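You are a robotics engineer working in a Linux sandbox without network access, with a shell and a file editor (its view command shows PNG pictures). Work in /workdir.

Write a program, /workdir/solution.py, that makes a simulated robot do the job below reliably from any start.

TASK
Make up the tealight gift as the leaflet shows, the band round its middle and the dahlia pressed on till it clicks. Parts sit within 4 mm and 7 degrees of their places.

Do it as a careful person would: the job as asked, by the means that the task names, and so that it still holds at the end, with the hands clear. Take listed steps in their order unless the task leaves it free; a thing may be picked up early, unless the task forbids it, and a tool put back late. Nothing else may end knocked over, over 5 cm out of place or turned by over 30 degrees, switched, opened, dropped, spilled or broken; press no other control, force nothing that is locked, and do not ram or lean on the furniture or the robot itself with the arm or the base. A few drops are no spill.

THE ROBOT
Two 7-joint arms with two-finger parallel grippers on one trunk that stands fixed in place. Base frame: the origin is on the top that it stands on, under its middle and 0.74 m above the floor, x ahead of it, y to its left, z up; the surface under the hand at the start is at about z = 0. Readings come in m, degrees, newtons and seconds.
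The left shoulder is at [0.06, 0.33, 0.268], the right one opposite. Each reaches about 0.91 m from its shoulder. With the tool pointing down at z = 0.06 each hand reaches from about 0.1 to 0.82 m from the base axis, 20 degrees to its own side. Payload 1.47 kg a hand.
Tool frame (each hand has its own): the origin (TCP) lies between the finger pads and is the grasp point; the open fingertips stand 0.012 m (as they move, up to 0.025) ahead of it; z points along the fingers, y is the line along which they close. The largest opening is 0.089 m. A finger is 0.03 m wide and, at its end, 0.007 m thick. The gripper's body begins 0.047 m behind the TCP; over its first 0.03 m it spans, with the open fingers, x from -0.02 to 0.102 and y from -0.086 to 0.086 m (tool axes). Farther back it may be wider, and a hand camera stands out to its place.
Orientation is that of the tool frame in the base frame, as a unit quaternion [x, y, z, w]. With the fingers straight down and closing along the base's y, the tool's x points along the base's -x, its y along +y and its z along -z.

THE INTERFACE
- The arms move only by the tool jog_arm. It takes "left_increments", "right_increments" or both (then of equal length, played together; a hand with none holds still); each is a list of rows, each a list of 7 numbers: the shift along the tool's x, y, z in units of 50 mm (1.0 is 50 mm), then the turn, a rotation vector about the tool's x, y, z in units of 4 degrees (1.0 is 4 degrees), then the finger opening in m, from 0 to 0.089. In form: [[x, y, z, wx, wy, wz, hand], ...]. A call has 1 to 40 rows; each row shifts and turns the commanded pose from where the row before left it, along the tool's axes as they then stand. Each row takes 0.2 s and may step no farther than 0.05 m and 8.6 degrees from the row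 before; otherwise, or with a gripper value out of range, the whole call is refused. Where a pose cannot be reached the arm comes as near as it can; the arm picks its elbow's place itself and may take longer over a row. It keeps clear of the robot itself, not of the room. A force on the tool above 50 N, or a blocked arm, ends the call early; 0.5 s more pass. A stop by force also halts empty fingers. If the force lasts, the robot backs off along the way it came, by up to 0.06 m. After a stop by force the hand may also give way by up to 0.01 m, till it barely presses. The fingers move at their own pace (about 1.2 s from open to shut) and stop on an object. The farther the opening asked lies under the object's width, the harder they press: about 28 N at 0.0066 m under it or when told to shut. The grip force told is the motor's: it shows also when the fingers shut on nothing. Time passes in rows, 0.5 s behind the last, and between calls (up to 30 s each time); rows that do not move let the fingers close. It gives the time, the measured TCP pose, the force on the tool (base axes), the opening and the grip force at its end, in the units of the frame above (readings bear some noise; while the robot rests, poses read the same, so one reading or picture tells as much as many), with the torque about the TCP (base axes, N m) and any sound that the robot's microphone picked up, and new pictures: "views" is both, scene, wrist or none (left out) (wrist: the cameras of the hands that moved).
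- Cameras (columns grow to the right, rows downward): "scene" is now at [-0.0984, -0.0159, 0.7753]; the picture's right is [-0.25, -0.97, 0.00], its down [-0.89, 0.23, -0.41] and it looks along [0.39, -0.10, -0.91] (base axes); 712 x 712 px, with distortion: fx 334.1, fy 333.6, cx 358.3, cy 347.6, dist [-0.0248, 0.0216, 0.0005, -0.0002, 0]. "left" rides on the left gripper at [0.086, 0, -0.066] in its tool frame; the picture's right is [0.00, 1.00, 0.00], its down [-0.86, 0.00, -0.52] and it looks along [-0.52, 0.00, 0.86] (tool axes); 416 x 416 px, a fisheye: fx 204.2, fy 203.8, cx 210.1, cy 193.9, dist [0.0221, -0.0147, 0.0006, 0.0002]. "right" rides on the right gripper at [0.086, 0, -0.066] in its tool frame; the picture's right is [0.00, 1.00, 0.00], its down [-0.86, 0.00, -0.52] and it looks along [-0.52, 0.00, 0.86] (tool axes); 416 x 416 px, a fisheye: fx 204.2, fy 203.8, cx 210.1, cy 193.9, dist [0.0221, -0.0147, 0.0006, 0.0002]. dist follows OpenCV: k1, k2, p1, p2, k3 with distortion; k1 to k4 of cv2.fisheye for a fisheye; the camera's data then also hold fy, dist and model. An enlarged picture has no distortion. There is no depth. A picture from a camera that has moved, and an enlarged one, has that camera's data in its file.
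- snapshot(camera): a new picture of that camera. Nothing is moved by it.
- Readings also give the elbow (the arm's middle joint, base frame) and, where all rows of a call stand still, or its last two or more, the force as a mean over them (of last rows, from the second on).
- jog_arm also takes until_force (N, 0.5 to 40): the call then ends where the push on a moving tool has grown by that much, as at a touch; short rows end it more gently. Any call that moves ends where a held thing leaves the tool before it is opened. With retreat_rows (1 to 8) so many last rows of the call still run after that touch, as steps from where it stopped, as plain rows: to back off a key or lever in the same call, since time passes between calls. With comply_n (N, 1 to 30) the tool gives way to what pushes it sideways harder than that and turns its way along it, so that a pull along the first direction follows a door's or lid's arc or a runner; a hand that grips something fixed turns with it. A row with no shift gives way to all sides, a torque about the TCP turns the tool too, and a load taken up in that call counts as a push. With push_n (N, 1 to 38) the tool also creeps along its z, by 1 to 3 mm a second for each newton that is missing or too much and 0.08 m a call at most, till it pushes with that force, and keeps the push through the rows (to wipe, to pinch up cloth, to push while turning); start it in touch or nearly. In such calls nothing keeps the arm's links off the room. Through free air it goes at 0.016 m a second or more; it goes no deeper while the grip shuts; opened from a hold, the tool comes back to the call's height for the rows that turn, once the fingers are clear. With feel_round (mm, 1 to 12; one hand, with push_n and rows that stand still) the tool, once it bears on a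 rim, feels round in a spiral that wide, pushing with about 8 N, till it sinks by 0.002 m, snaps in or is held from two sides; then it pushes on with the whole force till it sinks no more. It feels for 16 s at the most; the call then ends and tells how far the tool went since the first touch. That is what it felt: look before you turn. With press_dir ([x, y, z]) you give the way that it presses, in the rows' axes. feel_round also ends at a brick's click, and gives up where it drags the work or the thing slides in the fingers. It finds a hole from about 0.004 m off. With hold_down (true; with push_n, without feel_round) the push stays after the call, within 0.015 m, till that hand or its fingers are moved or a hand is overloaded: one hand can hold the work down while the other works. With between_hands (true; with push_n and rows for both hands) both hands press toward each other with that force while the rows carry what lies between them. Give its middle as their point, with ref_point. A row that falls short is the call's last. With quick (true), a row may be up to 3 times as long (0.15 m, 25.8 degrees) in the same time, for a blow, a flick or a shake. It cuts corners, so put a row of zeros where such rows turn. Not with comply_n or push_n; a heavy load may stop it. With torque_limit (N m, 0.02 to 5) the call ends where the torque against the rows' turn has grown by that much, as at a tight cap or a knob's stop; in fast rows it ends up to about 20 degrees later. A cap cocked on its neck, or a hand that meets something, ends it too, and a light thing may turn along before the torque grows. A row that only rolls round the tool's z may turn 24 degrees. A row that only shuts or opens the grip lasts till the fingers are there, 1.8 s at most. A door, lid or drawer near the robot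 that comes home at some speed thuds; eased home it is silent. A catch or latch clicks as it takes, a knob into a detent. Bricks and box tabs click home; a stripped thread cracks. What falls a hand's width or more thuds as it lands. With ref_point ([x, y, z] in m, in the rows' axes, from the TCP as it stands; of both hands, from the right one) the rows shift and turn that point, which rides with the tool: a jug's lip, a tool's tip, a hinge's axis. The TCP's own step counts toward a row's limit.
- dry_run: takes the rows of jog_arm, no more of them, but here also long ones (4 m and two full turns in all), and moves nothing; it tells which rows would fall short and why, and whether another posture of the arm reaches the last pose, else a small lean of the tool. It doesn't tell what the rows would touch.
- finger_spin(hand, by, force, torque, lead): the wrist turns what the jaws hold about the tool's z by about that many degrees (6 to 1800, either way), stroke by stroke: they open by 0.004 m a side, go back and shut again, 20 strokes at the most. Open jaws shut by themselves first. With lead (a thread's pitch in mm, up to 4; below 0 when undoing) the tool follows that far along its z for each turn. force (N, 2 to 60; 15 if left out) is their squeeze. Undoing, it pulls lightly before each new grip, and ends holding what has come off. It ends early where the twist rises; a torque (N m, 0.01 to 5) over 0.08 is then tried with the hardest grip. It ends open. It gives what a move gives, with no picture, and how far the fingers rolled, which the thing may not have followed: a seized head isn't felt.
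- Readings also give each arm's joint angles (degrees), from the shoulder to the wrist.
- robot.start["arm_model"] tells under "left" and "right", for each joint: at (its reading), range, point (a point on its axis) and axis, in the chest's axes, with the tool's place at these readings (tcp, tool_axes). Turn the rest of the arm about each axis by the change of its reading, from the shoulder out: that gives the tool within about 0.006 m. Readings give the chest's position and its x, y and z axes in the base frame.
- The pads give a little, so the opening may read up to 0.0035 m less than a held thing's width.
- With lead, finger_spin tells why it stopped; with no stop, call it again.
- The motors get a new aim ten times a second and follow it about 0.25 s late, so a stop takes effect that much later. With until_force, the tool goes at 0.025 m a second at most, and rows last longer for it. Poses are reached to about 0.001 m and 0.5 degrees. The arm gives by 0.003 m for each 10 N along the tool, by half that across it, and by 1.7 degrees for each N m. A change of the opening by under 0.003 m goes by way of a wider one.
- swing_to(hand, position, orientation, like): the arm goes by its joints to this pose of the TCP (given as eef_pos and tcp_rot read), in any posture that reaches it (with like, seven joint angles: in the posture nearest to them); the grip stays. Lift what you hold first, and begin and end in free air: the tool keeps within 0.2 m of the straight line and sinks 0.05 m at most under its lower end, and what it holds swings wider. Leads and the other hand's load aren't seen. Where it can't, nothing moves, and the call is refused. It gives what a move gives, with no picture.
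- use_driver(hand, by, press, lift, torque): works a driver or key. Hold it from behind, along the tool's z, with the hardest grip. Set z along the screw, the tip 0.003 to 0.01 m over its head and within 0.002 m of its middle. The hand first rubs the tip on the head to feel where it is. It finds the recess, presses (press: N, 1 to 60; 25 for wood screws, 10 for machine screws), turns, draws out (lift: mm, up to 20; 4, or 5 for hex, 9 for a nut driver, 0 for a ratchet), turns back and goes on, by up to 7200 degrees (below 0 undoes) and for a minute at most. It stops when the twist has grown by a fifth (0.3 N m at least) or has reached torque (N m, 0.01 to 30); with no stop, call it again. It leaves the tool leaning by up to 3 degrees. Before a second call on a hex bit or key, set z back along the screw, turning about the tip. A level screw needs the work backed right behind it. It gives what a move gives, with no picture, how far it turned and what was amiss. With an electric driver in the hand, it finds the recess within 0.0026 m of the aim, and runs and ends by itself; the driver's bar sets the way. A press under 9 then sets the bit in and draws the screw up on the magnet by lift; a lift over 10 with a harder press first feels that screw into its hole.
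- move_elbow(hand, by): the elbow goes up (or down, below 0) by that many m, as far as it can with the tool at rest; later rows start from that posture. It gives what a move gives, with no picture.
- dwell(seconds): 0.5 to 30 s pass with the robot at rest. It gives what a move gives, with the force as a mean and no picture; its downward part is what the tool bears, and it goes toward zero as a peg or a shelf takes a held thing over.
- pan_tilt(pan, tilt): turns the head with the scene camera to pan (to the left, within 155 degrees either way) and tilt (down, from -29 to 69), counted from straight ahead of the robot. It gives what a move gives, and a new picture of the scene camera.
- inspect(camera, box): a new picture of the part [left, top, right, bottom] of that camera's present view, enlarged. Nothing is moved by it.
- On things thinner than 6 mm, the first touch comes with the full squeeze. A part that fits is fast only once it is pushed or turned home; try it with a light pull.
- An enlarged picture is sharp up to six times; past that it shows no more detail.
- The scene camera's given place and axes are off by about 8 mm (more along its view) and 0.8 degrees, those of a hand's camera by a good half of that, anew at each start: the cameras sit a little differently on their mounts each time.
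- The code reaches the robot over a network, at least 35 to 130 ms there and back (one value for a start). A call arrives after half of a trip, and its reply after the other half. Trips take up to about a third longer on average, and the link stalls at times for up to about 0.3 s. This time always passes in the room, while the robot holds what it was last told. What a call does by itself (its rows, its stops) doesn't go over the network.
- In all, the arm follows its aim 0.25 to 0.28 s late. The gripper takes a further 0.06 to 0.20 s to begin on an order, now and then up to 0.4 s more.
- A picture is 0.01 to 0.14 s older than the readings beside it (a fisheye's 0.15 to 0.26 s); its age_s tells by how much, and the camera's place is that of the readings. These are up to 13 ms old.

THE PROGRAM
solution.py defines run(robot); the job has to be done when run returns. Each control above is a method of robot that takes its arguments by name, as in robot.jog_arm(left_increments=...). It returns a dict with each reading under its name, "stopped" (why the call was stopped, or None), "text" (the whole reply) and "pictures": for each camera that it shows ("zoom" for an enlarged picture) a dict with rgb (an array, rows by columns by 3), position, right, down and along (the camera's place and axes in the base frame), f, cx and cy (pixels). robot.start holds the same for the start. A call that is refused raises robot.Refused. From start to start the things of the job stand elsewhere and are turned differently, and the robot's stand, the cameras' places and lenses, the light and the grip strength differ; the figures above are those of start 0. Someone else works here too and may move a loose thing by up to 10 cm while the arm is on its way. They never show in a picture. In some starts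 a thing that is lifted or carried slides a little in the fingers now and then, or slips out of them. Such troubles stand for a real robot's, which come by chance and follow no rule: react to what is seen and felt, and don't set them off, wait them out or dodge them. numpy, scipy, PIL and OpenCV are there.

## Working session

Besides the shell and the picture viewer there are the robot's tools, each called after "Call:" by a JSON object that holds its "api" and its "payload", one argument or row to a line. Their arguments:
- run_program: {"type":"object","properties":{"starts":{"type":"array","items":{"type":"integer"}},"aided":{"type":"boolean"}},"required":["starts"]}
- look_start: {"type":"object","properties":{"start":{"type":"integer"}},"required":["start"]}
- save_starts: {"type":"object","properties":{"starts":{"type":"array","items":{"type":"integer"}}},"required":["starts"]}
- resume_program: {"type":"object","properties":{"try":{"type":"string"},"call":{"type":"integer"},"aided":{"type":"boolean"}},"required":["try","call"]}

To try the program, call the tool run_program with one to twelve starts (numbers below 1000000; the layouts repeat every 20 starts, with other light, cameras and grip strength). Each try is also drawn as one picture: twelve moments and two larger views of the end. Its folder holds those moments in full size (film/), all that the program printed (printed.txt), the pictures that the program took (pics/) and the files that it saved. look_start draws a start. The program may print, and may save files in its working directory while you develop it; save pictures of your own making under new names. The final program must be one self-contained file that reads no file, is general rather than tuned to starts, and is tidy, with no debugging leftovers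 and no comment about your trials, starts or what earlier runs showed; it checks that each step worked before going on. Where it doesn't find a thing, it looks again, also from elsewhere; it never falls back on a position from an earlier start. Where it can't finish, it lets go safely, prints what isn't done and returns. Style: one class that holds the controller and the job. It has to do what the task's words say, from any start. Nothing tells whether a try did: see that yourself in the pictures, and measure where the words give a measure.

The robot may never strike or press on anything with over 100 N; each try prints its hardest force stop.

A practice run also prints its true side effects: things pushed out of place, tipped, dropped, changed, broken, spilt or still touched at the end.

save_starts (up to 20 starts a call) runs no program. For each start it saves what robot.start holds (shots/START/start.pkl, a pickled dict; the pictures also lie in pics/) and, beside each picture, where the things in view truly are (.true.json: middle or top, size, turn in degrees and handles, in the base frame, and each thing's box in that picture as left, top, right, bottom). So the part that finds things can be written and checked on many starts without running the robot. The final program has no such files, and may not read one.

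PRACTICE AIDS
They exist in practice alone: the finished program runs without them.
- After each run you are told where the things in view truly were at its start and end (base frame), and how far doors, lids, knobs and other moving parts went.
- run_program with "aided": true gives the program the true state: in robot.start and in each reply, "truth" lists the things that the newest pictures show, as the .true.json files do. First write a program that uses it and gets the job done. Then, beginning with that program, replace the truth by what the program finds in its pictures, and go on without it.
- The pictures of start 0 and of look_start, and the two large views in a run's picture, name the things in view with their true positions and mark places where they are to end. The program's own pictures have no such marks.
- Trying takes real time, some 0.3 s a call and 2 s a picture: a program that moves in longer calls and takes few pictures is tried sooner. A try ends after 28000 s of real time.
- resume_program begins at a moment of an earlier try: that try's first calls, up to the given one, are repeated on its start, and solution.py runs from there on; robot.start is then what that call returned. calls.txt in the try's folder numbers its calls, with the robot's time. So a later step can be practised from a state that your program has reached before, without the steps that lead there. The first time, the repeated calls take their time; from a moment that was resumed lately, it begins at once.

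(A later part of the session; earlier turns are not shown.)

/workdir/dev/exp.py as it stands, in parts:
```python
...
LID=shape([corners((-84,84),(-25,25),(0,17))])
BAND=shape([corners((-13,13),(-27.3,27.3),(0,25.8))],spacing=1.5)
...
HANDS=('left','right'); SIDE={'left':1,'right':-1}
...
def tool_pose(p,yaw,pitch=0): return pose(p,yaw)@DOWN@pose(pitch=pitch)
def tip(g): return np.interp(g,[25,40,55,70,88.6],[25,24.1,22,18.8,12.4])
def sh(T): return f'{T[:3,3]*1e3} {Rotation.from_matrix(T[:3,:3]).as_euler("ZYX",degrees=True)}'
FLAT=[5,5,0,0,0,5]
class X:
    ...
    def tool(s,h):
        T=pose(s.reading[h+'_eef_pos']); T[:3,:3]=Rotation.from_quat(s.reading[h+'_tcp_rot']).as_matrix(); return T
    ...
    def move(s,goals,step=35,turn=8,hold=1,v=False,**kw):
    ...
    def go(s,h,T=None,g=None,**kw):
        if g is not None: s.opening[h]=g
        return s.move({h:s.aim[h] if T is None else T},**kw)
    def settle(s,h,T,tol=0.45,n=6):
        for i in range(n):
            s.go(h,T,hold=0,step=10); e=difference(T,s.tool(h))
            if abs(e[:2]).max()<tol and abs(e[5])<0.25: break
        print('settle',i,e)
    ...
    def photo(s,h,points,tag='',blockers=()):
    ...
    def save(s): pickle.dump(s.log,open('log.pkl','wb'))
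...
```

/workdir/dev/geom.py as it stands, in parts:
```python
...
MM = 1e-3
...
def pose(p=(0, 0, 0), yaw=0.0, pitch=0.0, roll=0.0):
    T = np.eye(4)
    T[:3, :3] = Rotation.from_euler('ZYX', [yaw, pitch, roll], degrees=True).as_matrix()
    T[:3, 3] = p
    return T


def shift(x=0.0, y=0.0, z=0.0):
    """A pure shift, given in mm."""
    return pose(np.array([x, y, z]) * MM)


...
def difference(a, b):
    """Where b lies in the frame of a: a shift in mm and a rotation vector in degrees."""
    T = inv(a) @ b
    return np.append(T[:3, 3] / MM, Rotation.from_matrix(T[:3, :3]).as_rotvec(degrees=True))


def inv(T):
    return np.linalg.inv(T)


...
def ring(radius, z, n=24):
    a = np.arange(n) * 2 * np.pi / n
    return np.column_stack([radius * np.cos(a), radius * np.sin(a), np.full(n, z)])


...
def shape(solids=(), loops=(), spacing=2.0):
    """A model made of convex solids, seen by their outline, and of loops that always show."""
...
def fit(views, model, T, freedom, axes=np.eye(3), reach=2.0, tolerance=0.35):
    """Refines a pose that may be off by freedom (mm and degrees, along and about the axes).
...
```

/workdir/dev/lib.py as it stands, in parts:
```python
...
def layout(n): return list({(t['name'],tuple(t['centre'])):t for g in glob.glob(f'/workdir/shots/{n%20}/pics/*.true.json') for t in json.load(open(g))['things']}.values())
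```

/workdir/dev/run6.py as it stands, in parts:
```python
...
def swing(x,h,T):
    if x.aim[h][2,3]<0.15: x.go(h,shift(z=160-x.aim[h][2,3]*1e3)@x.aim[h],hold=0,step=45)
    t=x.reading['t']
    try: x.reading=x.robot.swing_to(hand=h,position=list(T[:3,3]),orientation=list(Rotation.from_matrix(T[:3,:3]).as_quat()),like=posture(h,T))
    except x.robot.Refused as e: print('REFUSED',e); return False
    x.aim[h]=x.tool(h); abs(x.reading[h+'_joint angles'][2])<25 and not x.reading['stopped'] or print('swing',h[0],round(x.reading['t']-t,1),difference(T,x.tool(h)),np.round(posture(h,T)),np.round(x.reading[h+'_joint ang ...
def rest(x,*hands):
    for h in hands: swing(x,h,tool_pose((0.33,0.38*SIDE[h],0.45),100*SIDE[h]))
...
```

```bash
cd /workdir; cat dev/t_lay.py; ls pics | head -50; ls shots shots/4 shots/4/pics; cat dev/run5.py | head -60; python3 -c "
import pickle
s=pickle.load(open('shots/4/start.pkl','rb'))
print(s.keys()); print(s['arm_model']); print(s['text'][:3000])"
```

```text
import json,numpy as np,cv2,sys
sys.path.insert(0,'dev')
from geom import *
from scipy.spatial.distance import cdist
ims=[]
for n in range(20):
    T={}
    import glob
    for f in sorted(glob.glob(f'shots/{n}/pics/*.true.json')):
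        for t in json.load(open(f))['things']: T[(t['name'],tuple(t['centre']))]=t
    T=list(T.values()); im=np.full((230,470,3),255,np.uint8)
    px=lambda p:np.rint(np.column_stack([235-np.asarray(p)[:,1]*400,230-np.asarray(p)[:,0]*400+10])).astype(np.int32)
    O=[];out=[]
    for t in sorted(T,key=lambda t:'board' not in t['name']):
        P=pose(t['centre'],t['yaw']); sx,sy=np.array(t['size'][:2])/2
        if 'leaf' in t['name']: o=apply(P,[[-sx,-sy,0],[sx,-sy,0],[sx,sy,0],[-sx,sy,0]]); cv2.polylines(im,[px(o)],True,(0,0,0)); continue
        o=apply(P,ring(sx,0)) if 'light' in t['name'] or 'dahlia' in t['name'] else apply(P,along_edges(list(zip(q:=np.array([[-sx,-sy,0],[sx,-sy,0],[sx,sy,0],[-sx,sy,0]]),np.roll(q,-1,0))),0.003)[:,:3])
        col={'board':(70,70,70),'peach':(255,150,80),'ivory':(240,240,200),'tray':(200,180,130),'lid':(200,100,200),'band':(255,0,90),'dahlia':(100,200,255)}
        k=[k for k in col if k in t['name']][0]; cv2.fillPoly(im,[px(o)],col[k])
        if k!='board':
            O.append(o[:,:2]); d=[np.hypot(t['centre'][0]-.06,t['centre'][1]-s*.33) for s in(1,-1)]
            if not any(.28<x<.66 for x in d): out.append((k,t['centre'][:2],np.round(d,2).tolist(),t['yaw']))
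    gaps=sorted(round(cdist(a,b).min()*1e3) for i,a in enumerate(O) for b in O[:i])
    for s in(1,-1,0): cv2.circle(im,tuple(px([[.06*abs(s),.33*s]])[0].tolist()),25,(0,0,255))
    cv2.putText(im,str(n),(5,20),0,.7,(0,0,0),2)
    print(n,len(O),gaps[:3],out); ims.append(im)
from PIL import Image
Image.fromarray(np.vstack([np.hstack(ims[i:i+4]) for i in range(0,20,4)])).save('pics/lay.png')
lay.png
m.png
rect.png
shots:
0
1
10
11
12
13
14
15
16
17
18
19
2
3
4
5
6
7
8
9

shots/4:
pics
start.pkl

shots/4/pics:
000_left.json
000_left.png
000_left.true.json
000_right.json
000_right.png
000_right.true.json
000_scene.json
000_scene.png
000_scene.true.json
def run(robot):
    x=X(robot); L,R=HANDS; x.fix=pickle.load(open('/workdir/runs/008_start14/fix.pkl','rb')); x.opening={L:0,R:0}
    def truth():
        r=robot.snapshot(camera=L); x.n+=1; print([(t['name'],t['centre'],t['yaw'],t['tilt']) for t in r['truth'] if 'tray' in t['name'] or 'lid' in t['name'] or 'band' in t['name']])
    try:
        x.go(R,shift(y=-5)@x.aim[R],step=2,v=True)
        x.go(R,shift(z=-6)@x.aim[R],step=1,until_force=6,v=True); truth()
        for i in range(6):
            x.go(R,shift(y=2.5)@x.aim[R],step=1,v=True)
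        truth()
        x.photo(R,x.box(x.tool(R),30,27,30),'entry')
    finally: x.save()
dict_keys(['stopped', 'text', 't', 'left_eef_pos', 'left_tcp_rot', 'left_ft_force', 'left_ft_torque', 'left_finger_gap', 'left_gripper_force', 'left_joint angles', 'left_elbow', 'right_eef_pos', 'right_tcp_rot', 'right_ft_force', 'right_ft_torque', 'right_finger_gap', 'right_gripper_force', 'right_joint angles', 'right_elbow', 'chest position', 'chest axes', 'head pan, tilt', 'pictures', 'arm_model'])
{'left': {'at': [25.61, -0.14, 7.65, 111.09, 0.02, 69.02, -146.74], 'range': [[-175.0, 175.0], [-116.0, 118.0], [-175.0, 175.0], [-3.0, 181.0], [-175.0, 175.0], [-95.0, 178.0], [-175.0, 175.0]], 'point': [[0.06, 0.33, 0.0], [0.06, 0.33, 0.0], [0.0593, 0.3303, 0.293], [0.1032, 0.3015, 0.2932], [0.3939, 0.1109, 0.2431], [0.3939, 0.1109, 0.2431], [0.4575, 0.0693, 0.1461]], 'axis': [[0.0, 0.0, -1.0], [0.4322, 0.9018, 0.0], [0.0023, -0.0011, -1.0], [0.5484, 0.8362, 0.0003], [-0.781, 0.512, 0.3575], [0.5483, 0.8363, 0.0], [-0.0004, 0.0003, 1.0]], 'slides': [False, False, False, False, False, False, False], 'tcp': [0.4576, 0.0692, -0.0037], 'tool_axes': [[-1.0, -0.0001, -0.0004], [-0.0001, 1.0, -0.0003], [0.0004, -0.0003, -1.0]]}, 'right': {'at': [77.54, -34.4, -58.97, 127.21, -30.19, 74.49, -147.5], 'range': [[-175.0, 175.0], [-116.0, 118.0], [-175.0, 175.0], [-3.0, 181.0], [-175.0, 175.0], [-95.0, 178.0], [-175.0, 175.0]], 'point': [[0.06, -0.33, 0.0], [0.06, -0.33, 0.0], [0.0243, -0.4916, 0.2418], [0.073, -0.4795, 0.2571], [0.3876, -0.3257, 0.2302], [0.3876, -0.3257, 0.2302], [0.4517, -0.2849, 0.1332]], 'axis': [[0.0, 0.0, 1.0], [-0.9764, 0.2158, 0.0], [-0.1219, -0.5516, 0.8252], [-0.3507, 0.8017, 0.4841], [0.8132, 0.517, -0.267], [-0.5367, 0.8438, -0.0006], [0.0007, -0.0002, -1.0]], 'slides':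 [False, False, False, False, False, False, False], 'tcp': [0.4518, -0.285, -0.0166], 'tool_axes': [[-1.0, 0.0008, -0.0007], [0.0008, 1.0, -0.0002], [0.0007, -0.0002, -1.0]]}}
t: 0.0
left_eef_pos: [0.4575, 0.0693, 0.2642]
left_tcp_rot: [0.0, 1.0, 0.0, 0.0]
left_ft_force: [0.4, -0.8, -0.5]
left_ft_torque: [0.0, -0.02, -0.02]
left_finger_gap: 0.089
left_gripper_force: 0.0
left_joint angles: [25.6, -0.1, 7.6, 111.1, 0.0, 69.0, -146.7]
left_elbow: [0.103, 0.3013, 0.5623]
right_eef_pos: [0.4518, -0.2852, 0.2513]
right_tcp_rot: [0.0, 1.0, 0.0, 0.0]
right_ft_force: [-0.6, -0.2, 0.4]
right_ft_torque: [0.02, 0.02, 0.0]
right_finger_gap: 0.0887
right_gripper_force: 0.0
right_joint angles: [77.5, -34.4, -59.0, 127.2, -30.2, 74.5, -147.5]
right_elbow: [0.0724, -0.479, 0.5264]
chest position: [0.0002, -0.0001, 0.268]
chest axes: [[1.0, 0.0, 0.0], [0.0, 1.0, 0.0], [0.0, 0.0, 1.0]]
head pan, tilt: [2.5, 58.7]
```

View /workdir/start0/pics/000_scene.png

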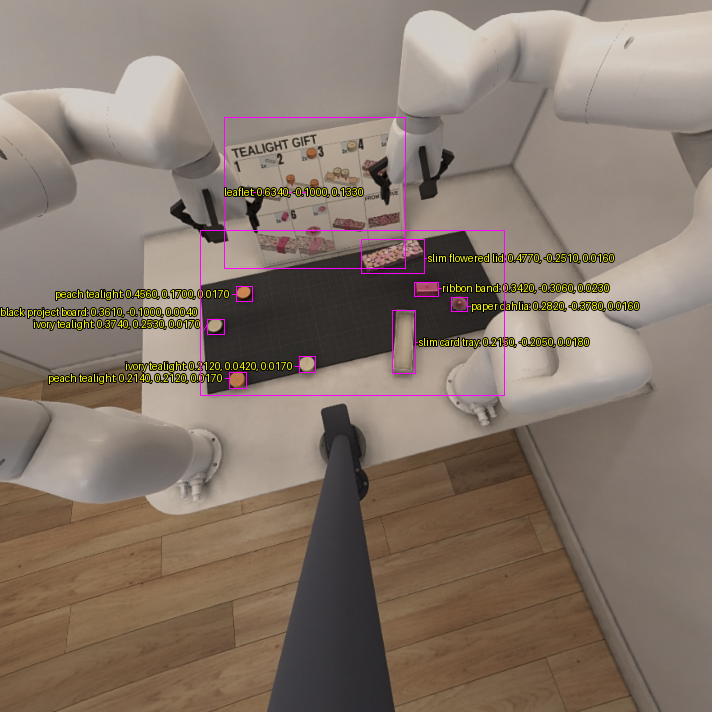

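View /workdir/pics/lay.png

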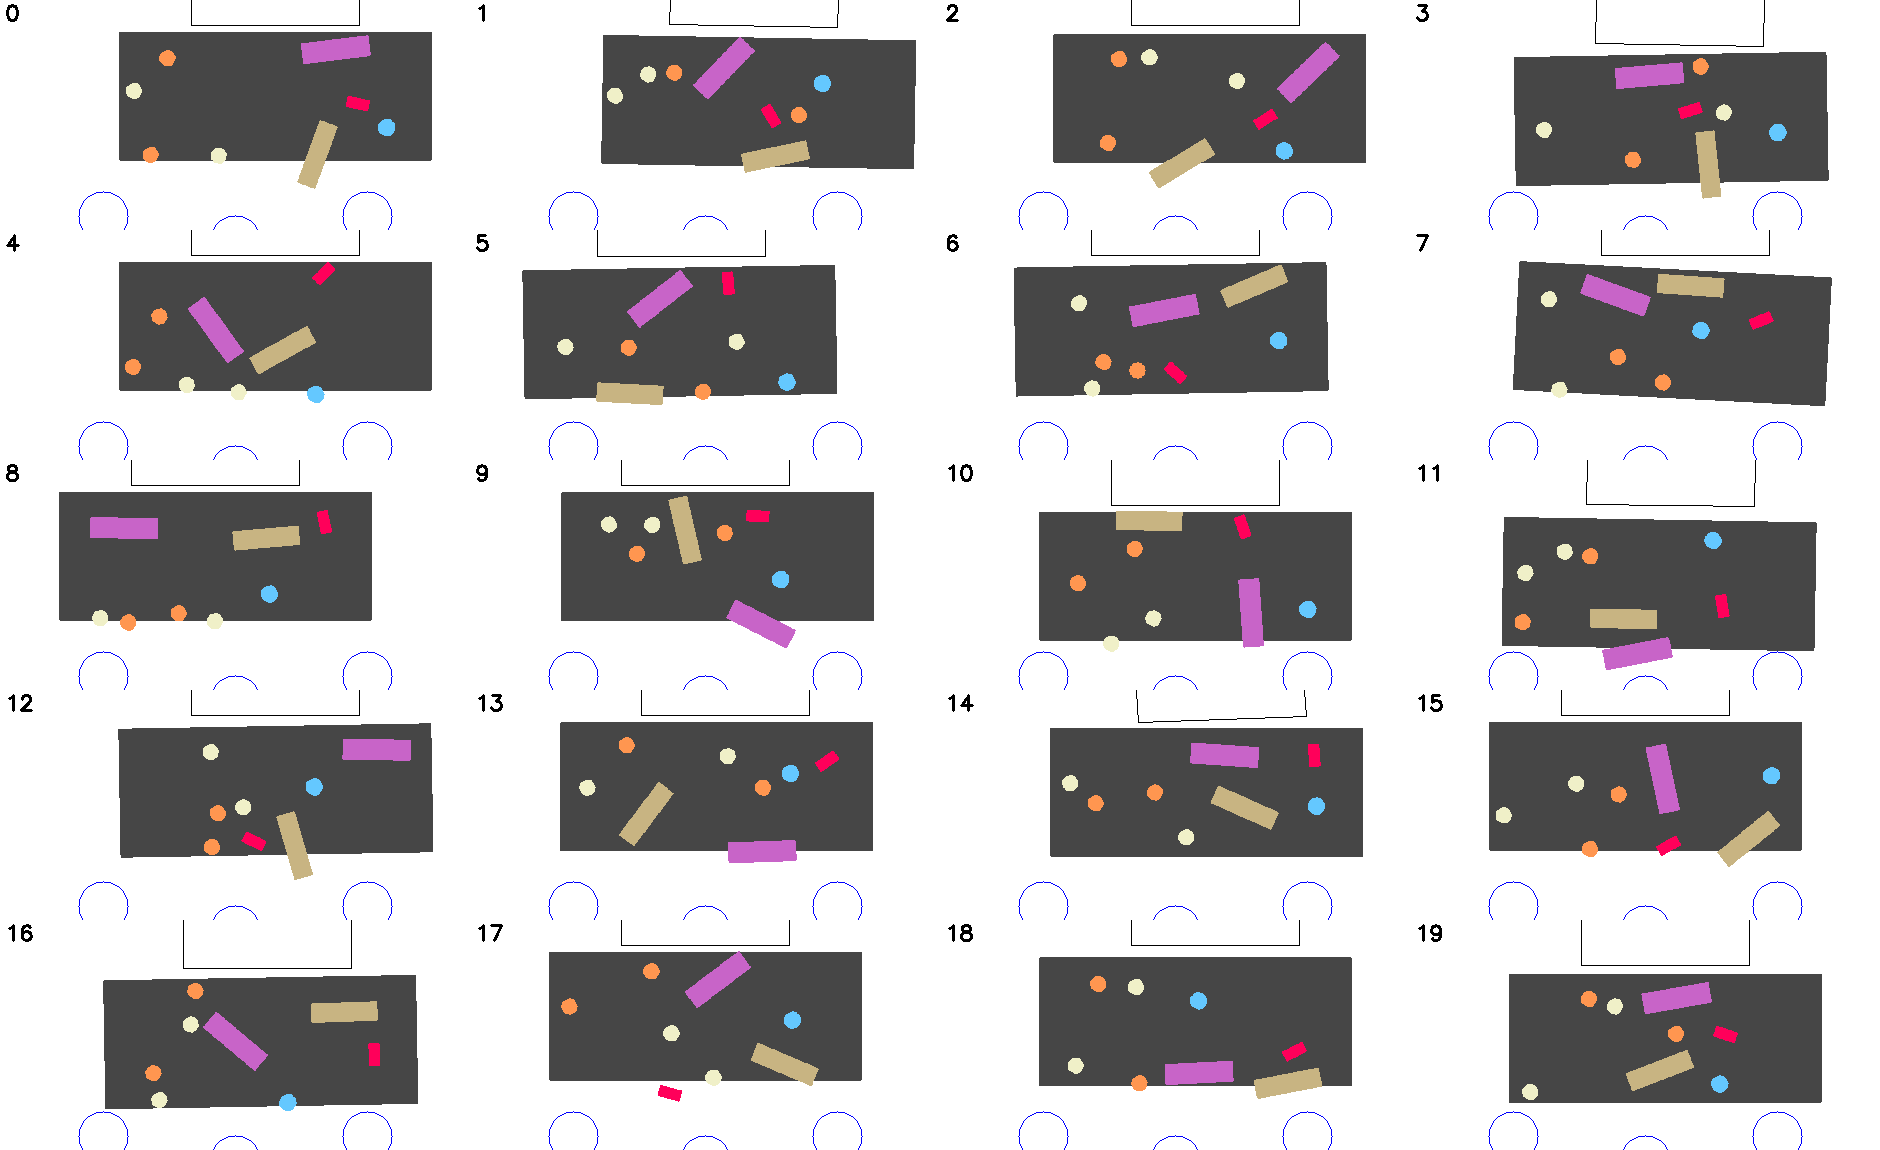

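```bash
cd /workdir; cat dev/run2.py dev/run3.py dev/run4.py; cat runs/008_start14/printed.txt | tail -22; cat runs/013_start14/printed.txt | tail; python3 - <<'E'
exec(open('dev/lib.py').read())
for t in layout(14): print(t)
E
```

```text
def run(robot):
    x=X(robot); L,R=HANDS; x.fix=pickle.load(open('/workdir/runs/008_start14/fix.pkl','rb')); x.opening[L]=0
    def truth():
        r=robot.snapshot(camera=L); print([(t['name'],t['centre'],t['yaw'],t['tilt']) for t in r['truth'] if 'tray' in t['name'] or 'lid' in t['name'] or 'band' in t['name']])
    try:
        print(x.reading['right_joint angles'],x.reading['right_elbow'])
        T0=x.tool(L)
        x.go(L,hold=10,push_n=30,v=True); truth()
        x.go(L,shift(z=9)@T0,step=2,hold=3,v=True); truth()
        x.go(L,shift(z=-1)@T0,step=2,until_force=3,v=True)
        P=tool_pose((0.33,-0.38,0.45),-20)
        r=x.reading=robot.swing_to(hand=R,position=list(P[:3,3]),orientation=list(Rotation.from_matrix(P[:3,:3]).as_quat()),like=[10,-30,0,110,0,90,-140]); print(r['text']); x.aim[R]=x.tool(R)
        box=pose((.30667,-.17267,.008),65.52)
        band=pose((.438,-.347,.008),94-180)
        x.go(R,band@tool_pose((0,0,0.1),0),g=75,hold=2,v=True)
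        band,q=fit([x.photo(R,x.box(band,13,27,30),'band')],BAND,band,FLAT); print('band',sh(band),q)
        G=tool_pose((0,0,(6+tip(54))*MM),0,20)
        x.go(R,shift(z=30)@band@G,step=15,v=True); x.settle(R,shift(z=30)@band@G); x.go(R,band@G,step=15,v=True); x.go(R,g=0,hold=0,v=True)
        inhand=inv(x.tool(R))@band
        x.go(R,shift(z=20)@band@G,step=20,v=True)
        goal=box@pose((-0.084-0.013-0.006,0,0),180)
        x.go(R,shift(z=20)@goal@inv(inhand),hold=2,v=True)
        x.settle(R,shift(z=2)@goal@inv(inhand))
        x.go(R,shift(z=-1)@goal@inv(inhand),step=1,until_force=1.5,v=True)
        x.photo(R,x.box(goal,30,27,30),'entry')
        for i in range(6):
            x.go(R,pose(apply(box,[3*MM,0,0])-box[:3,3])@x.aim[R],step=1,until_force=8,v=True); print(difference(box,x.tool(R)@inhand),x.reading['left_ft_force'])
        x.photo(R,x.box(goal,30,27,30),'entry'); truth()
    finally: x.save()
def run(robot):
    x=X(robot); L,R=HANDS; x.fix=pickle.load(open('/workdir/runs/008_start14/fix.pkl','rb')); x.opening[L]=0
    def truth():
        r=robot.snapshot(camera=L); x.n+=1; print([(t['name'],t['centre'],t['yaw'],t['tilt']) for t in r['truth'] if 'tray' in t['name'] or 'lid' in t['name'] or 'band' in t['name']])
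    try:
        P=tool_pose((0.33,-0.38,0.45),-20)
        r=x.reading=robot.swing_to(hand=R,position=list(P[:3,3]),orientation=list(Rotation.from_matrix(P[:3,:3]).as_quat()),like=[10,-30,0,110,0,90,-140]); x.aim[R]=x.tool(R); x.n+=1
        box=pose((.30667,-.17267,.008),65.52); inh=inv(x.tool(L))@box
        box=pose((.38,.0,.008),90)
        x.go(L,shift(z=2)@box@inv(inh),step=12,turn=3,v=True); x.go(L,shift(z=.5)@box@inv(inh),v=True)
        x.go(L,g=70,hold=0); x.go(L,shift(z=70)@x.aim[L])
        box=box@pose(yaw=180)@shift(z=4.5)
        x.go(L,box@tool_pose((0,0,0.1),0),hold=2,v=True)
        box,q=fit([x.photo(L,x.box(box,84,25,17),'lid')],LID,box,FLAT); print('box',sh(box),q)
        GB=tool_pose((-0.078,0,0.028),0,-18)
        x.settle(L,shift(z=25)@box@GB); x.go(L,box@GB,step=10,v=True); x.go(L,g=0,hold=0,v=True)
        box=box@shift(z=-4.5)
        band=pose((.438,-.347,.008),94)
        x.go(R,band@tool_pose((0,0,0.1),0),g=75,hold=2,v=True)
        band,q=fit([x.photo(R,x.box(band,13,27,30),'band')],BAND,band,FLAT); print('band',sh(band),q)
        G=tool_pose((-0.007,0,(8+tip(54))*MM),0,-18)
        x.settle(R,shift(z=30)@band@G); x.go(R,band@G,step=15,v=True); x.go(R,g=0,hold=0,v=True)
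        inhand=inv(x.tool(R))@band; inhand[1,3]=0
        x.go(R,shift(z=20)@band@G,step=20,v=True)
        goal=box@pose((0.084+0.013+0.006,0,0),180)
        x.go(R,shift(z=20)@goal@inv(inhand),hold=2,v=True)
        x.settle(R,shift(z=2)@goal@inv(inhand))
        x.go(R,shift(z=-2)@goal@inv(inhand),step=1,until_force=1.5,v=True)
        x.photo(R,x.box(goal,30,27,30),'entry'); print('MARK',x.n)
        for i in range(7):
            x.go(R,pose(apply(box,[-3*MM,0,0])-box[:3,3])@x.aim[R],step=1,until_force=8,v=True); print(difference(box,x.tool(R)@inhand),x.reading['left_ft_force'])
        x.photo(R,x.box(goal,30,27,30),'entry'); truth()
    finally: x.save()
def run(robot):
    x=X(robot); L,R=HANDS; x.fix=pickle.load(open('/workdir/runs/008_start14/fix.pkl','rb')); x.opening[L]=0
    def truth():
        r=robot.snapshot(camera=L); x.n+=1; print([(t['name'],t['centre'],t['yaw'],t['tilt']) for t in r['truth'] if 'tray' in t['name'] or 'lid' in t['name'] or 'band' in t['name']])
    try:
        box=pose((.37859,.00121,.008),-90.17)
        x.go(R,shift(z=50)@x.aim[R],g=75,hold=2)
        x.truth=robot.snapshot(camera=R)['truth']; print([t for t in x.truth if 'band' in t['name']]); band=x.things('band')[0]; band=band@pose(yaw=180*(heading(band)<0))
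        x.go(R,band@tool_pose((0,0,0.1),0),g=75,hold=2,v=True)
        band,q=fit([x.photo(R,x.box(band,13,27,30),'band')],BAND,band,FLAT); print('band',sh(band),q); assert q>.6
        G=tool_pose((-0.007,0,(8+tip(54))*MM),0,-18)
        x.settle(R,shift(z=30)@band@G); x.go(R,band@G,step=15,v=True); x.go(R,g=0,hold=0,v=True)
        inhand=inv(x.tool(R))@band; inhand[1,3]=0
        goal=box@pose((0.084+0.013+0.004,0,0),180)
        x.go(R,shift(z=4)@x.aim[R]); x.go(R,shift(z=4)@goal@inv(inhand),step=15,v=True); assert x.reading['right_finger_gap']>.05
        x.settle(R,shift(z=2)@goal@inv(inhand))
        x.go(R,shift(z=-2)@goal@inv(inhand),step=1,until_force=1.5,v=True)
        x.photo(R,x.box(goal,30,27,30),'entry'); print('MARK',x.n)
        for i in range(6):
            x.go(R,pose(apply(box,[-2*MM,0,0])-box[:3,3])@x.aim[R],step=1,until_force=8,v=True); print(difference(box,x.tool(R)@inhand),x.reading['left_ft_force'])
        x.photo(R,x.box(goal,30,27,30),'entry'); truth()
    finally: x.save()
90 l 128.0 [232.  -28.9  45.1] e [ 1.83 -0.25 -1.88 -0.06  0.1   0.  ] F [0.7, -0.4, 0.7] g 0.0602 0.0 j [ 36   8  27 144  -7  30 -45]
91 l 129.9 [232.  -28.8  45.1] e [ 1.19 -0.13 -1.32 -0.08 -0.09  0.  ] F [0.3, -0.4, 0.3] g 0.0377 25.9 j [ 36   8  27 144  -7  30 -45]
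93 l 133.0 [ 315.3 -157.2   84.2] e [ 0.59 -1.33  2.2  -0.    0.    0.  ] F [-0.5, 0.1, 0.0] g 0.0377 26.1 j [ 40  28  24 108 -15  48 -42]
held [ 0.33 -0.05 -0.16  0.    0.38  0.  ] 0.8114663
settle 2 [-0.27 -0.06 -0.3   0.03  0.16  0.  ]
98 l 137.6 [ 314.3 -155.4   47.1] e [-0.64  0.33 -1.7   0.03  0.16  0.  ] F [0.8, -0.7, 0.0] g 0.0377 25.9 j [ 41  31  23 109 -17  43 -41] stopped in row 7 (left hand): the force on the tool changed by as much as was asked; the commanded pose now lies on the row's line, as far along as the tool got
99 l 138.9 [ 314.3 -155.3   47. ] e [-0.09  0.04  0.1   0.   -0.    0.  ] F [-0.3, 0.1, -0.1] g 0.0541 0.1 j [ 41  31  23 109 -17  43 -41]
placed [21.31  0.43  1.3   0.    0.   -0.  ] 0.5590455
tray [ 306.67 -172.67    8.  ] [65.52 -0.   -0.  ] 0.89226055
lid [ 437.57 -123.3     8.  ] [86.13  0.    0.  ] 0.853211
106 l 146.0 [ 436.2 -122.7   33.8] e [-0.51  1.41  0.9  -0.08 -0.08  0.1 ] F [-0.3, -0.3, 0.0] g 0.0697 0.2 j [ 36  38  17  98 -15  46 -34]
107 l 147.8 [ 436.5 -122.7   34.2] e [-0.38  0.69  0.23  0.11  0.1   0.07] F [0.9, -1.2, 0.9] g 0.0501 26.7 j [ 36  38  17  98 -15  46 -34]
inhand [-0.49 -1.07  0.5   0.08 -0.08  0.1 ]
109 l 151.0 [ 305.3 -174.8   68.6] e [ 3.    0.37 -0.1  -0.1  -0.06 -0.08] F [0.6, 0.7, 0.0] g 0.0501 26.1 j [ 42  31  25 105 -17  47 -39]
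held [ 0.37  0.01 -0.58 -0.   -0.12  0.04] 0.9647796
settle 5 [-0.79 -0.22  0.8  -0.1  -0.06 -0.14]
117 l 158.0 [ 307.2 -171.7   39. ] e [-0.61 -0.08 -2.5  -0.1  -0.06 -0.14] F [0.1, 0.4, 0.4] g 0.0501 26.7 j [ 42  34  24 106 -19  44 -38] stopped in row 8 (left hand): the force on the tool changed by as much as was asked; the commanded pose now lies on the row's line, as far along as the tool got
lid at [ 0.64 -0.03  4.8   0.1  -0.06  0.14]
118 l 159.9 [ 307.4 -172.4   38.9] e [-0.06 -0.55 -5.4   0.1   0.06 -0.14] F [-0.9, 2.2, 7.4] g 0.0501 26.5 j [ 42  34  24 106 -19  44 -38]
lid at [ 0.03 -0.59  4.7  -0.1   0.06  0.14]
119 l 162.3 [ 306.5 -171.9   45.2] e [-0.14  0.48  5.3  -0.1  -0.06 -0.14] F [-1.1, -0.4, 0.1] g 0.0501 26.5 j [ 42  33  24 106 -19  44 -38]
122 r 170.2 [ 325.3 -288.7  279.9] e [-301.05  -76.91   51.75   78.6   -13.84  121.05] F [0.0, -0.2, 0.7] g 0.089 0.0 j [ 142   18 -136  121    4  104   10]
1 r 224.4 [378.  -99.3  38. ] e [-1.84  0.62  1.11 -0.09 -0.25 -0.07] F [-0.3, -1.1, 0.1] g 0.0543 26.2 j [-13   7  46 151  36  17  89]
2 r 225.4 [ 378.1 -100.    37.7] e [-2.36  0.33 -4.86 -0.07 -0.18 -0.05] F [0.1, -0.9, -0.3] g 0.0543 26.3 j [-13   7  46 151  36  17  89] stopped in row 2 (right hand): the force on the tool changed by as much as was asked; the commanded pose now lies on the row's line, as far along as the tool got
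[('slim card tray', [0.379, 0.002, 0.018], -90.0, 0), ('slim flowered lid', [0.379, 0.002, 0.021], -90.0, 0), ('ribbon band', [0.378, -0.093, 0.023], 90.0, 0)]
4 r 226.8 [378.2 -98.4  37.8] e [ 0.82 -0.11 -0.37  0.08  0.08 -0.01] F [-2.7, -5.2, 3.9] g 0.0543 26.0 j [-12   7  46 151  35  17  90]
5 r 228.2 [377.8 -97.1  37.8] e [ 1.72  0.32 -0.63  0.14  0.3  -0.02] F [1.1, -4.6, 0.5] g 0.0543 26.0 j [-12   8  45 151  34  17  91]
6 r 229.6 [378.2 -95.4  37.7] e [ 2.   -0.18 -0.59  0.02  0.29 -0.  ] F [-2.1, -5.9, 2.2] g 0.0543 26.0 j [-11   8  45 151  34  17  92]
7 r 230.9 [378.5 -94.1  37.9] e [ 2.48 -0.44 -0.96 -0.08  0.29 -0.07] F [-3.6, -11.2, 4.6] g 0.0543 26.2 j [-11   8  45 151  33  17  92]
8 r 232.3 [378.7 -92.3  37.9] e [ 2.4  -0.51 -0.88  0.04  0.46  0.02] F [-1.4, -12.2, 3.0] g 0.0543 26.0 j [-10   8  44 150  32  17  93]
9 r 233.6 [378.6 -91.5  38. ] e [ 3.27 -0.27 -1.22  0.04  0.47  0.09] F [-1.2, -14.5, 2.6] g 0.0543 26.7 j [-10   8  44 150  32  16  94]
[('slim card tray', [0.379, 0.009, 0.018], -90.0, 0), ('slim flowered lid', [0.379, 0.006, 0.021], -90.0, 0), ('ribbon band', [0.379, -0.084, 0.023], 90.0, 1)]
{'name': 'slim card tray', 'centre': [0.307, -0.173, 0.018], 'size': [0.164, 0.046, 0.02], 'yaw': -114.0, 'tilt': 0, 'foot_top_z': [0.008, 0.028], 'box': [30, 75, 108, 143]}
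{'name': 'peach tealight', 'centre': [0.345, 0.051, 0.017], 'size': [0.038, 0.038, 0.017], 'yaw': -85.0, 'tilt': 0, 'foot_top_z': [0.008, 0.025], 'box': [159, 105, 181, 128]}
{'name': 'ivory tealight', 'centre': [0.368, 0.263, 0.017], 'size': [0.038, 0.038, 0.017], 'yaw': 33.0, 'tilt': 0, 'foot_top_z': [0.008, 0.025], 'box': [272, 119, 295, 140]}
{'name': 'ivory tealight', 'centre': [0.233, -0.027, 0.017], 'size': [0.038, 0.038, 0.017], 'yaw': 172.0, 'tilt': 0, 'foot_top_z': [0.008, 0.025], 'box': [111, 49, 139, 74]}
{'name': 'peach tealight', 'centre': [0.318, 0.199, 0.017], 'size': [0.038, 0.038, 0.017], 'yaw': -157.0, 'tilt': 0, 'foot_top_z': [0.008, 0.025], 'box': [241, 91, 264, 113]}
{'name': 'slim flowered lid', 'centre': [0.438, -0.123, 0.016], 'size': [0.168, 0.05, 0.017], 'yaw': -94.0, 'tilt': 0, 'foot_top_z': [0.008, 0.025], 'box': [63, 149, 135, 181]}
{'name': 'ribbon band', 'centre': [0.438, -0.347, 0.023], 'size': [0.026, 0.055, 0.03], 'yaw': 94.0, 'tilt': 0, 'foot_top_z': [0.008, 0.038], 'box': [21, 160, 41, 185]}
{'name': 'paper dahlia', 'centre': [0.311, -0.352, 0.016], 'size': [0.041, 0.041, 0.016], 'yaw': 120.0, 'tilt': 0, 'foot_top_z': [0.008, 0.024], 'box': [11, 116, 26, 138]}
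{'name': 'leaflet', 'centre': [0.624, -0.114, 0.133], 'size': [0.42, 0.193, 0.265], 'yaw': -88.0, 'tilt': 0, 'foot_top_z': [0.0, 0.265], 'box': [13, 195, 204, 345]}
{'name': 'black project board', 'centre': [0.346, -0.078, 0.004], 'size': [0.78, 0.32, 0.008], 'yaw': -90.0, 'tilt': 0, 'foot_top_z': [0.0, 0.008], 'box': [-23, 41, 332, 193]}
```

```bash
cd /workdir; python3 - <<'E'
s=open('dev/run6.py').read()
head=s[:s.index('def run(robot)')]
open('dev/run7.py','w').write(head+'''
def run(robot):
    x=X(robot); L,R=HANDS; x.fix=pickle.load(open('/workdir/runs/008_start14/fix.pkl','rb')); x.opening[L]=0
    def truth(c=L):
        r=robot.snapshot(camera=c); x.n+=1; print([(t['name'],t['centre'],t['yaw'],t['tilt']) for t in r['truth'] if 'tray' in t['name'] or 'lid' in t['name'] or 'band' in t['name'] or 'dahlia' in t['name']])
    def both(a,b,**k): x.move({L:a,R:b},v=True,**k)
    try:
        rest(x,R)
        box=pose((.30667,-.17267,.008),65.52); inh=inv(x.tool(L))@box
        box=pose((.33,.0,.008),90)
        x.go(L,shift(z=2)@box@inv(inh),step=12,turn=3,v=True); x.go(L,shift(z=.5)@box@inv(inh),v=True)
        x.go(L,g=70,hold=0); x.go(L,shift(z=70)@x.aim[L]); rest(x,L)
        band=pose((.438,-.347,.008),94)
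        swing(x,R,band@tool_pose((0,0,0.16),0)); x.go(R,band@tool_pose((0,0,0.1),0),g=75,hold=2,v=True)
        band,q=fit([x.photo(R,x.box(band,13,27,30),'band')],BAND,band,FLAT); print('band',sh(band),q)
        G=tool_pose((0,0,(8+tip(54))*MM),0,0)
        x.settle(R,shift(z=30)@band@G); x.go(R,band@G,step=15,v=True); x.go(R,g=0,hold=0,v=True)
        x.go(R,shift(z=5)@band@G); band=pose((.43,.1,.008),90)
        x.go(R,shift(z=5)@band@G,step=20,v=True); x.go(R,shift(z=-2)@band@G,step=2,until_force=2,v=True); x.go(R,g=75,hold=0); x.go(R,shift(z=60)@x.aim[R])
        x.go(R,box@tool_pose((0,0,0.11),0),hold=2,v=True)
        lid,q=fit([x.photo(R,x.box(box,84,25,22),'lid')],LID,box@shift(z=4.5),FLAT); print('lid',sh(lid),q); box=lid@shift(z=-4.5)
        GB=tool_pose((-0.072,0,(4.5+5+tip(50))*MM),0,-12)
        x.settle(R,shift(z=25)@box@GB); x.go(R,box@GB,step=10,v=True); x.settle(R,box@GB); x.go(R,g=0,hold=0,v=True)
        box=pose((.33,.312+.035-.084,.008),90)
        x.go(R,shift(z=1)@box@GB,step=12,v=True); x.settle(R,box@GB); truth(R)
        band=band@pose(yaw=180)
        G=tool_pose((-0.003,0,(8+tip(54))*MM),0,-12)
        swing(x,L,tool_pose((.43,.3,.18),270)); x.go(L,shift(y=30)@band@tool_pose((0,0,0.12),0,-12),g=75,hold=2,v=True)
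        print('MARK',x.n)
    finally: x.save()
''')
E
cat dev/geom.py dev/exp.py dev/run7.py > solution.py
```

```text
(no output)
```

```bash
cd /workdir; python3 - <<'E'
s=open('dev/run6.py').read()
head=s[:s.index('def run(robot)')]
open('dev/run7.py','w').write(head+'''
def run(robot):
    x=X(robot); L,R=HANDS; x.fix=pickle.load(open('/workdir/runs/008_start14/fix.pkl','rb')); x.opening[L]=0
    def truth(c=L):
        r=robot.snapshot(camera=c); x.n+=1; print([(t['name'],t['centre'],t['yaw'],t['tilt']) for t in r['truth'] if 'tray' in t['name'] or 'lid' in t['name'] or 'band' in t['name'] or 'dahlia' in t['name']])
    def pickband(h,band,G):
        swing(x,h,band@tool_pose((0,0,0.16),0)); x.go(h,band@tool_pose((0,0,0.1),0),g=75,hold=2)
        band,q=fit([x.photo(h,x.box(band,13,27,30),'band')],BAND,band,[8,8,0,0,0,8]); print('band',sh(band),q); assert q>.6
        x.settle(h,shift(z=30)@band@G); x.go(h,band@G,step=15); x.settle(h,band@G); x.go(h,g=0,hold=0,v=True)
        inh=inv(x.tool(h))@band; inh[1,3]=0
        x.go(h,shift(z=5)@band@G); return inh
    try:
        rest(x,R)
        box=pose((.30667,-.17267,.008),65.52); inh=inv(x.tool(L))@box
        box=pose((.33,.0,.008),90)
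        x.go(L,shift(z=2)@box@inv(inh),step=12,turn=3,v=True); x.go(L,shift(z=.5)@box@inv(inh))
        x.go(L,g=70,hold=0); x.go(L,shift(z=70)@x.aim[L]); rest(x,L)
        G=tool_pose((0,0,(8+tip(54))*MM),0,0)
        pickband(R,pose((.438,-.347,.008),94),G); band=pose((.43,.1,.008),90)
        x.go(R,shift(z=5)@band@G,step=20,v=True); assert x.reading['right_finger_gap']>.05
        x.go(R,shift(z=-2)@band@G,step=2,until_force=2); x.go(R,g=75,hold=0); rest(x,R)
        G=tool_pose((-0.003,0,(8+tip(54))*MM),0,-12)
        inh=pickband(L,band@pose(yaw=180),G)
        goal=pose((.33,.312+.035-.084,.008),90)
        x.go(L,goal@pose((.112,0,.005),180)@inv(inh),step=20,v=True); assert x.reading['left_finger_gap']>.05
        x.go(L,goal@pose((.112,0,-.01),180)@inv(inh),step=3,until_force=1.5,v=True); print(difference(goal,x.tool(L)@inh))
        swing(x,R,box@tool_pose((0,0,0.16),0)); x.go(R,box@tool_pose((0,0,0.11),0),hold=2)
        lid,q=fit([x.photo(R,x.box(box,84,25,22),'lid')],LID,box@shift(z=4.5),FLAT); print('lid',sh(lid),q); box=lid@shift(z=-4.5)
        GB=tool_pose((-0.072,0,(4.5+5+tip(50))*MM),0,-12)
        x.settle(R,shift(z=25)@box@GB); x.go(R,box@GB,step=10); x.settle(R,box@GB); x.go(R,g=0,hold=0,v=True)
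        x.go(R,shift(z=1)@goal@GB,step=12,v=True); x.settle(R,goal@GB); truth(L)
        x.settle(L,goal@pose((.105,0,-.0023),180)@inv(inh))
        x.photo(L,x.box(goal@shift(60),60,27,30),'entry')
        print('MARK',x.n); pickle.dump((inh,goal,GB),open('st.pkl','wb'))
        for k in (99,95,91,85,75,67):
            x.go(L,goal@pose((k*MM,0,-.0023),180)@inv(inh),step=2,until_force=3,v=True); print(difference(goal,x.tool(L)@inh)[:3],x.reading['right_ft_force'])
        x.photo(L,x.box(goal@shift(60),60,27,30),'entry'); truth(L); print('MARK',x.n)
    finally: x.save()
''')
E
cat dev/geom.py dev/exp.py dev/run7.py > solution.py
```

```text
(no output)
```

Call:
{"api": "resume_program", "payload": {
  "try": "008_start14",
  "call": 117,
  "aided": true
}}

```text
start 14: the program ran to its end; ended at 257 s after 62 calls; force stops 0; side effects: slim lid is still touched; slim band is still touched; picture: runs/017_start14/film.png
truly, at the start (base frame, m): slim card tray middle [0.307, -0.173, 0.018], turned -114.0 degrees; peach tealight middle [0.345, 0.051, 0.017], turned -85.0 degrees; ivory tealight middle [0.368, 0.263, 0.017], turned 33.0 degrees; ivory tealight middle [0.233, -0.027, 0.017], turned 172.0 degrees; peach tealight middle [0.318, 0.199, 0.017], turned -157.0 degrees; slim flowered lid middle [0.438, -0.123, 0.016], turned -94.0 degrees; ribbon band middle [0.438, -0.347, 0.023], turned 94.0 degrees; paper dahlia middle [0.311, -0.352, 0.016], turned 120.0 degrees; leaflet middle [0.624, -0.114, 0.133], turned -88.0 degrees; black project board middle [0.346, -0.078, 0.004], turned -90.0 degrees
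truly, at the end (base frame, m): slim card tray middle [0.33, 0.263, 0.018], turned -90.0 degrees; slim flowered lid middle [0.33, 0.263, 0.022], turned -90.0 degrees; ribbon band middle [0.329, 0.331, 0.022], turned 90.0 degrees; paper dahlia middle [0.311, -0.352, 0.016], turned 120.0 degrees; black project board middle [0.346, -0.078, 0.004], turned -90.0 degrees; leaflet middle [0.624, -0.114, 0.133], turned -88.0 degrees
  11 141  21  23 100]
31 l 222.0 [329.7 378.4  41.3] e [ 0.36 -0.25  2.07 -0.08 -0.08 -0.23] F [0.1, -0.1, -0.5] g 0.0545 26.2 j [ -7 -11  -9 165  20  30  57]
32 l 223.8 [330.3 377.9  30.2] e [-0.94  0.36 -1.64  0.   -0.16 -0.24] F [0.2, -0.1, 0.9] g 0.0545 25.7 j [ -6  -8 -10 165  22  28  55] stopped in row 6 (left hand): the force on the tool changed by as much as was asked; the commanded pose now lies on the row's line, as far along as the tool got
[ 111.34   -0.34   -8.19   -0.25    0.08 -179.77]
lid [328.74   1.49  12.5 ] [90.11  0.   -0.  ] 0.9678899
settle 4 [ 0.04  0.38  0.71  0.18 -0.01  0.01]
settle 1 [-0.1  -0.32  0.53  0.1   0.07  0.02]
43 r 241.3 [329.2 -70.3  39.7] e [-0.07 -0.22  0.37  0.07  0.05  0.02] F [0.4, -0.3, 0.8] g 0.0499 26.1 j [ 44   2   0 154  30  18 106]
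44 r 246.4 [329.2 190.9  41. ] e [ 0.14  0.8   0.17  0.07  0.07 -0.09] F [-0.5, -0.7, 0.1] g 0.0499 26.3 j [ 66  31  -5 111  16  28 138]
settle 0 [-0.17 -0.3   0.14  0.07  0.07 -0.09]
[('slim card tray', [0.33, 0.263, 0.018], -90.0, 0), ('slim flowered lid', [0.33, 0.263, 0.022], -90.0, 0), ('ribbon band', [0.33, 0.375, 0.015], 90.0, 0), ('paper dahlia', [0.311, -0.352, 0.016], 120.0, 0)]
settle 0 [ 0.19  0.26  0.78 -0.06 -0.08 -0.07]
MARK 48
49 l 249.6 [329.8 365.   35.5] e [-0.34 -0.14  0.69  0.01 -0.17 -0.15] F [-0.1, -0.1, -0.4] g 0.0545 26.0 j [ -5 -10  -8 166  22  29  58]
[98.43  0.16 -2.89] [0.2, 0.0, -0.1]
50 l 250.8 [329.3 360.3  35.4] e [-1.01 -0.64  0.93  0.01 -0.17 -0.15] F [0.1, 0.3, -0.1] g 0.0545 26.5 j [ -4 -11  -8 166  22  28  58]
[93.73  0.66 -2.99] [-0.2, -0.3, 0.4]
51 l 251.9 [329.8 357.2  35.6] e [-0.17 -0.14  0.55  0.01 -0.17 -0.15] F [-0.2, 0.0, 0.0] g 0.0545 25.9 j [ -4 -11  -7 166  23  28  59]
[90.63  0.16 -2.79] [0.8, 0.0, -0.7]
52 l 253.3 [329.8 350.9  35.8] e [-0.5  -0.14  0.41  0.04  0.16  0.09] F [0.3, 0.1, 1.4] g 0.0545 25.9 j [ -3 -11  -6 167  23  28  60]
[84.51  0.16 -2.61] [0.0, 0.2, -1.0]
53 l 255.0 [330.1 342.8  36.7] e [ 1.17  0.16 -0.86  0.04  0.15  0.17] F [-1.1, 0.0, -0.8] g 0.0545 26.4 j [ -2 -12  -5 167  23  28  61]
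[76.4  -0.14 -1.71] [-0.5, 0.5, -0.4]
54 l 256.8 [329.3 333.8  36.8] e [ 0.17 -0.64 -0.75  0.04  0.15  0.17] F [0.1, -0.8, -0.3] g 0.0545 26.2 j [ -1 -12  -4 168  24  28  62]
[67.4   0.66 -1.61] [0.1, -0.3, 0.8]
[('slim card tray', [0.33, 0.263, 0.018], -90.0, 0), ('slim flowered lid', [0.33, 0.263, 0.022], -90.0, 0), ('ribbon band', [0.329, 0.331, 0.022], 90.0, 0), ('paper dahlia', [0.311, -0.352, 0.016], 120.0, 0)]
MARK 56
```

```bash
cd /workdir; tail -4 runs/017_start14/calls.txt | cut -c1-200; python3 - <<'E'
s=open('dev/run6.py').read()
head=s[:s.index('def run(robot)')]
open('dev/run8.py','w').write(head+'''
def run(robot):
    x=X(robot); L,R=HANDS; x.fix=pickle.load(open('/workdir/runs/008_start14/fix.pkl','rb')); x.opening={L:0,R:0}
    inh,goal,GB=pickle.load(open('/workdir/runs/017_start14/st.pkl','rb'))
    def truth(c=L):
        r=robot.snapshot(camera=c); x.n+=1; print([(t['name'],t['centre'],t['yaw'],t['tilt'],t['foot_top_z']) for t in r['truth'] if 'tray' in t['name'] or 'lid' in t['name'] or 'band' in t['name'] or 'dahlia' in t['name']])
    def both(box,k,z,zr,**kw):
        x.move({L:box@pose((k*MM,0,z*MM),180)@inv(inh),R:shift(z=zr)@box@GB},**kw); print(difference(box,x.tool(L)@inh)[:3],difference(box@GB,x.tool(R))[:3],x.reading['left_ft_force'],x.reading['right_ft_force'],x.reading['stopped'])
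    try:
        both(goal,67,2,2.5,step=2); truth()
        for k in(55,40,25,10,0): both(goal,k,1.5,2.5,step=4,until_force=6)
        truth(); x.photo(L,x.box(goal,84,27,30),'mid')
        box=pose((.33,0,.008),90)
        both(box,0,1.5,2.5,step=10); truth()
        both(box,0,0,1.2,step=2); x.go(R,g=70,hold=0); x.go(R,shift(y=-10,z=60)@x.aim[R]); x.go(L,g=75,hold=0); x.go(L,shift(z=60)@x.aim[L],hold=2); truth(); rest(x,L)
        d=pose((.311,-.352,.008),120)
        D=shape(loops=[ring(4.3,15,12)],spacing=1)
        G=tool_pose((0,0,(2.5+tip(41))*MM),0)
        T=pose(d[:3,3],45)
        swing(x,R,T@tool_pose((0,0,0.16),0)); x.go(R,T@tool_pose((0,0,0.09),0),g=62,hold=2)
        v=x.photo(R,x.box(d,21,21,16),'dahlia'); T,q=fit([v],D,T,[5,5,0,0,0,0]); print('dahlia',sh(T),q)
        x.settle(R,shift(z=20)@T@G); x.go(R,T@G,step=10); x.settle(R,T@G); x.go(R,g=0,hold=0,v=True)
        ind=inv(x.tool(R))@T
        x.go(R,shift(z=10)@T@G,hold=2); v=x.photo(R,x.box(x.tool(R)@ind,21,21,16),'held')
        H,q=fit([v],D,x.tool(R)@ind,[3,3,0,0,0,0]); print('held',difference(x.tool(R)@ind,H),q); ind=inv(x.tool(R))@H
        x.go(R,box@shift(-60,0,10)@inv(ind)@np.eye(4) if 0 else pose((.33,-.15,.018),90)@inv(ind),step=20,v=True); assert x.reading['right_finger_gap']>.035
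        x.go(R,box@shift(-50,0,50)@inv(ind),step=20,hold=2,v=True)
        print('MARK',x.n); pickle.dump((ind,box),open('st.pkl','wb'))
        x.photo(R,x.box(box,20,27,30),'stud'); truth(R)
    finally: x.save()
''')
E
cat dev/geom.py dev/exp.py dev/run8.py > solution.py
```

```text
176 255.0 s jog_arm
177 256.8 s jog_arm
178 256.9 s inspect
179 256.9 s snapshot
```

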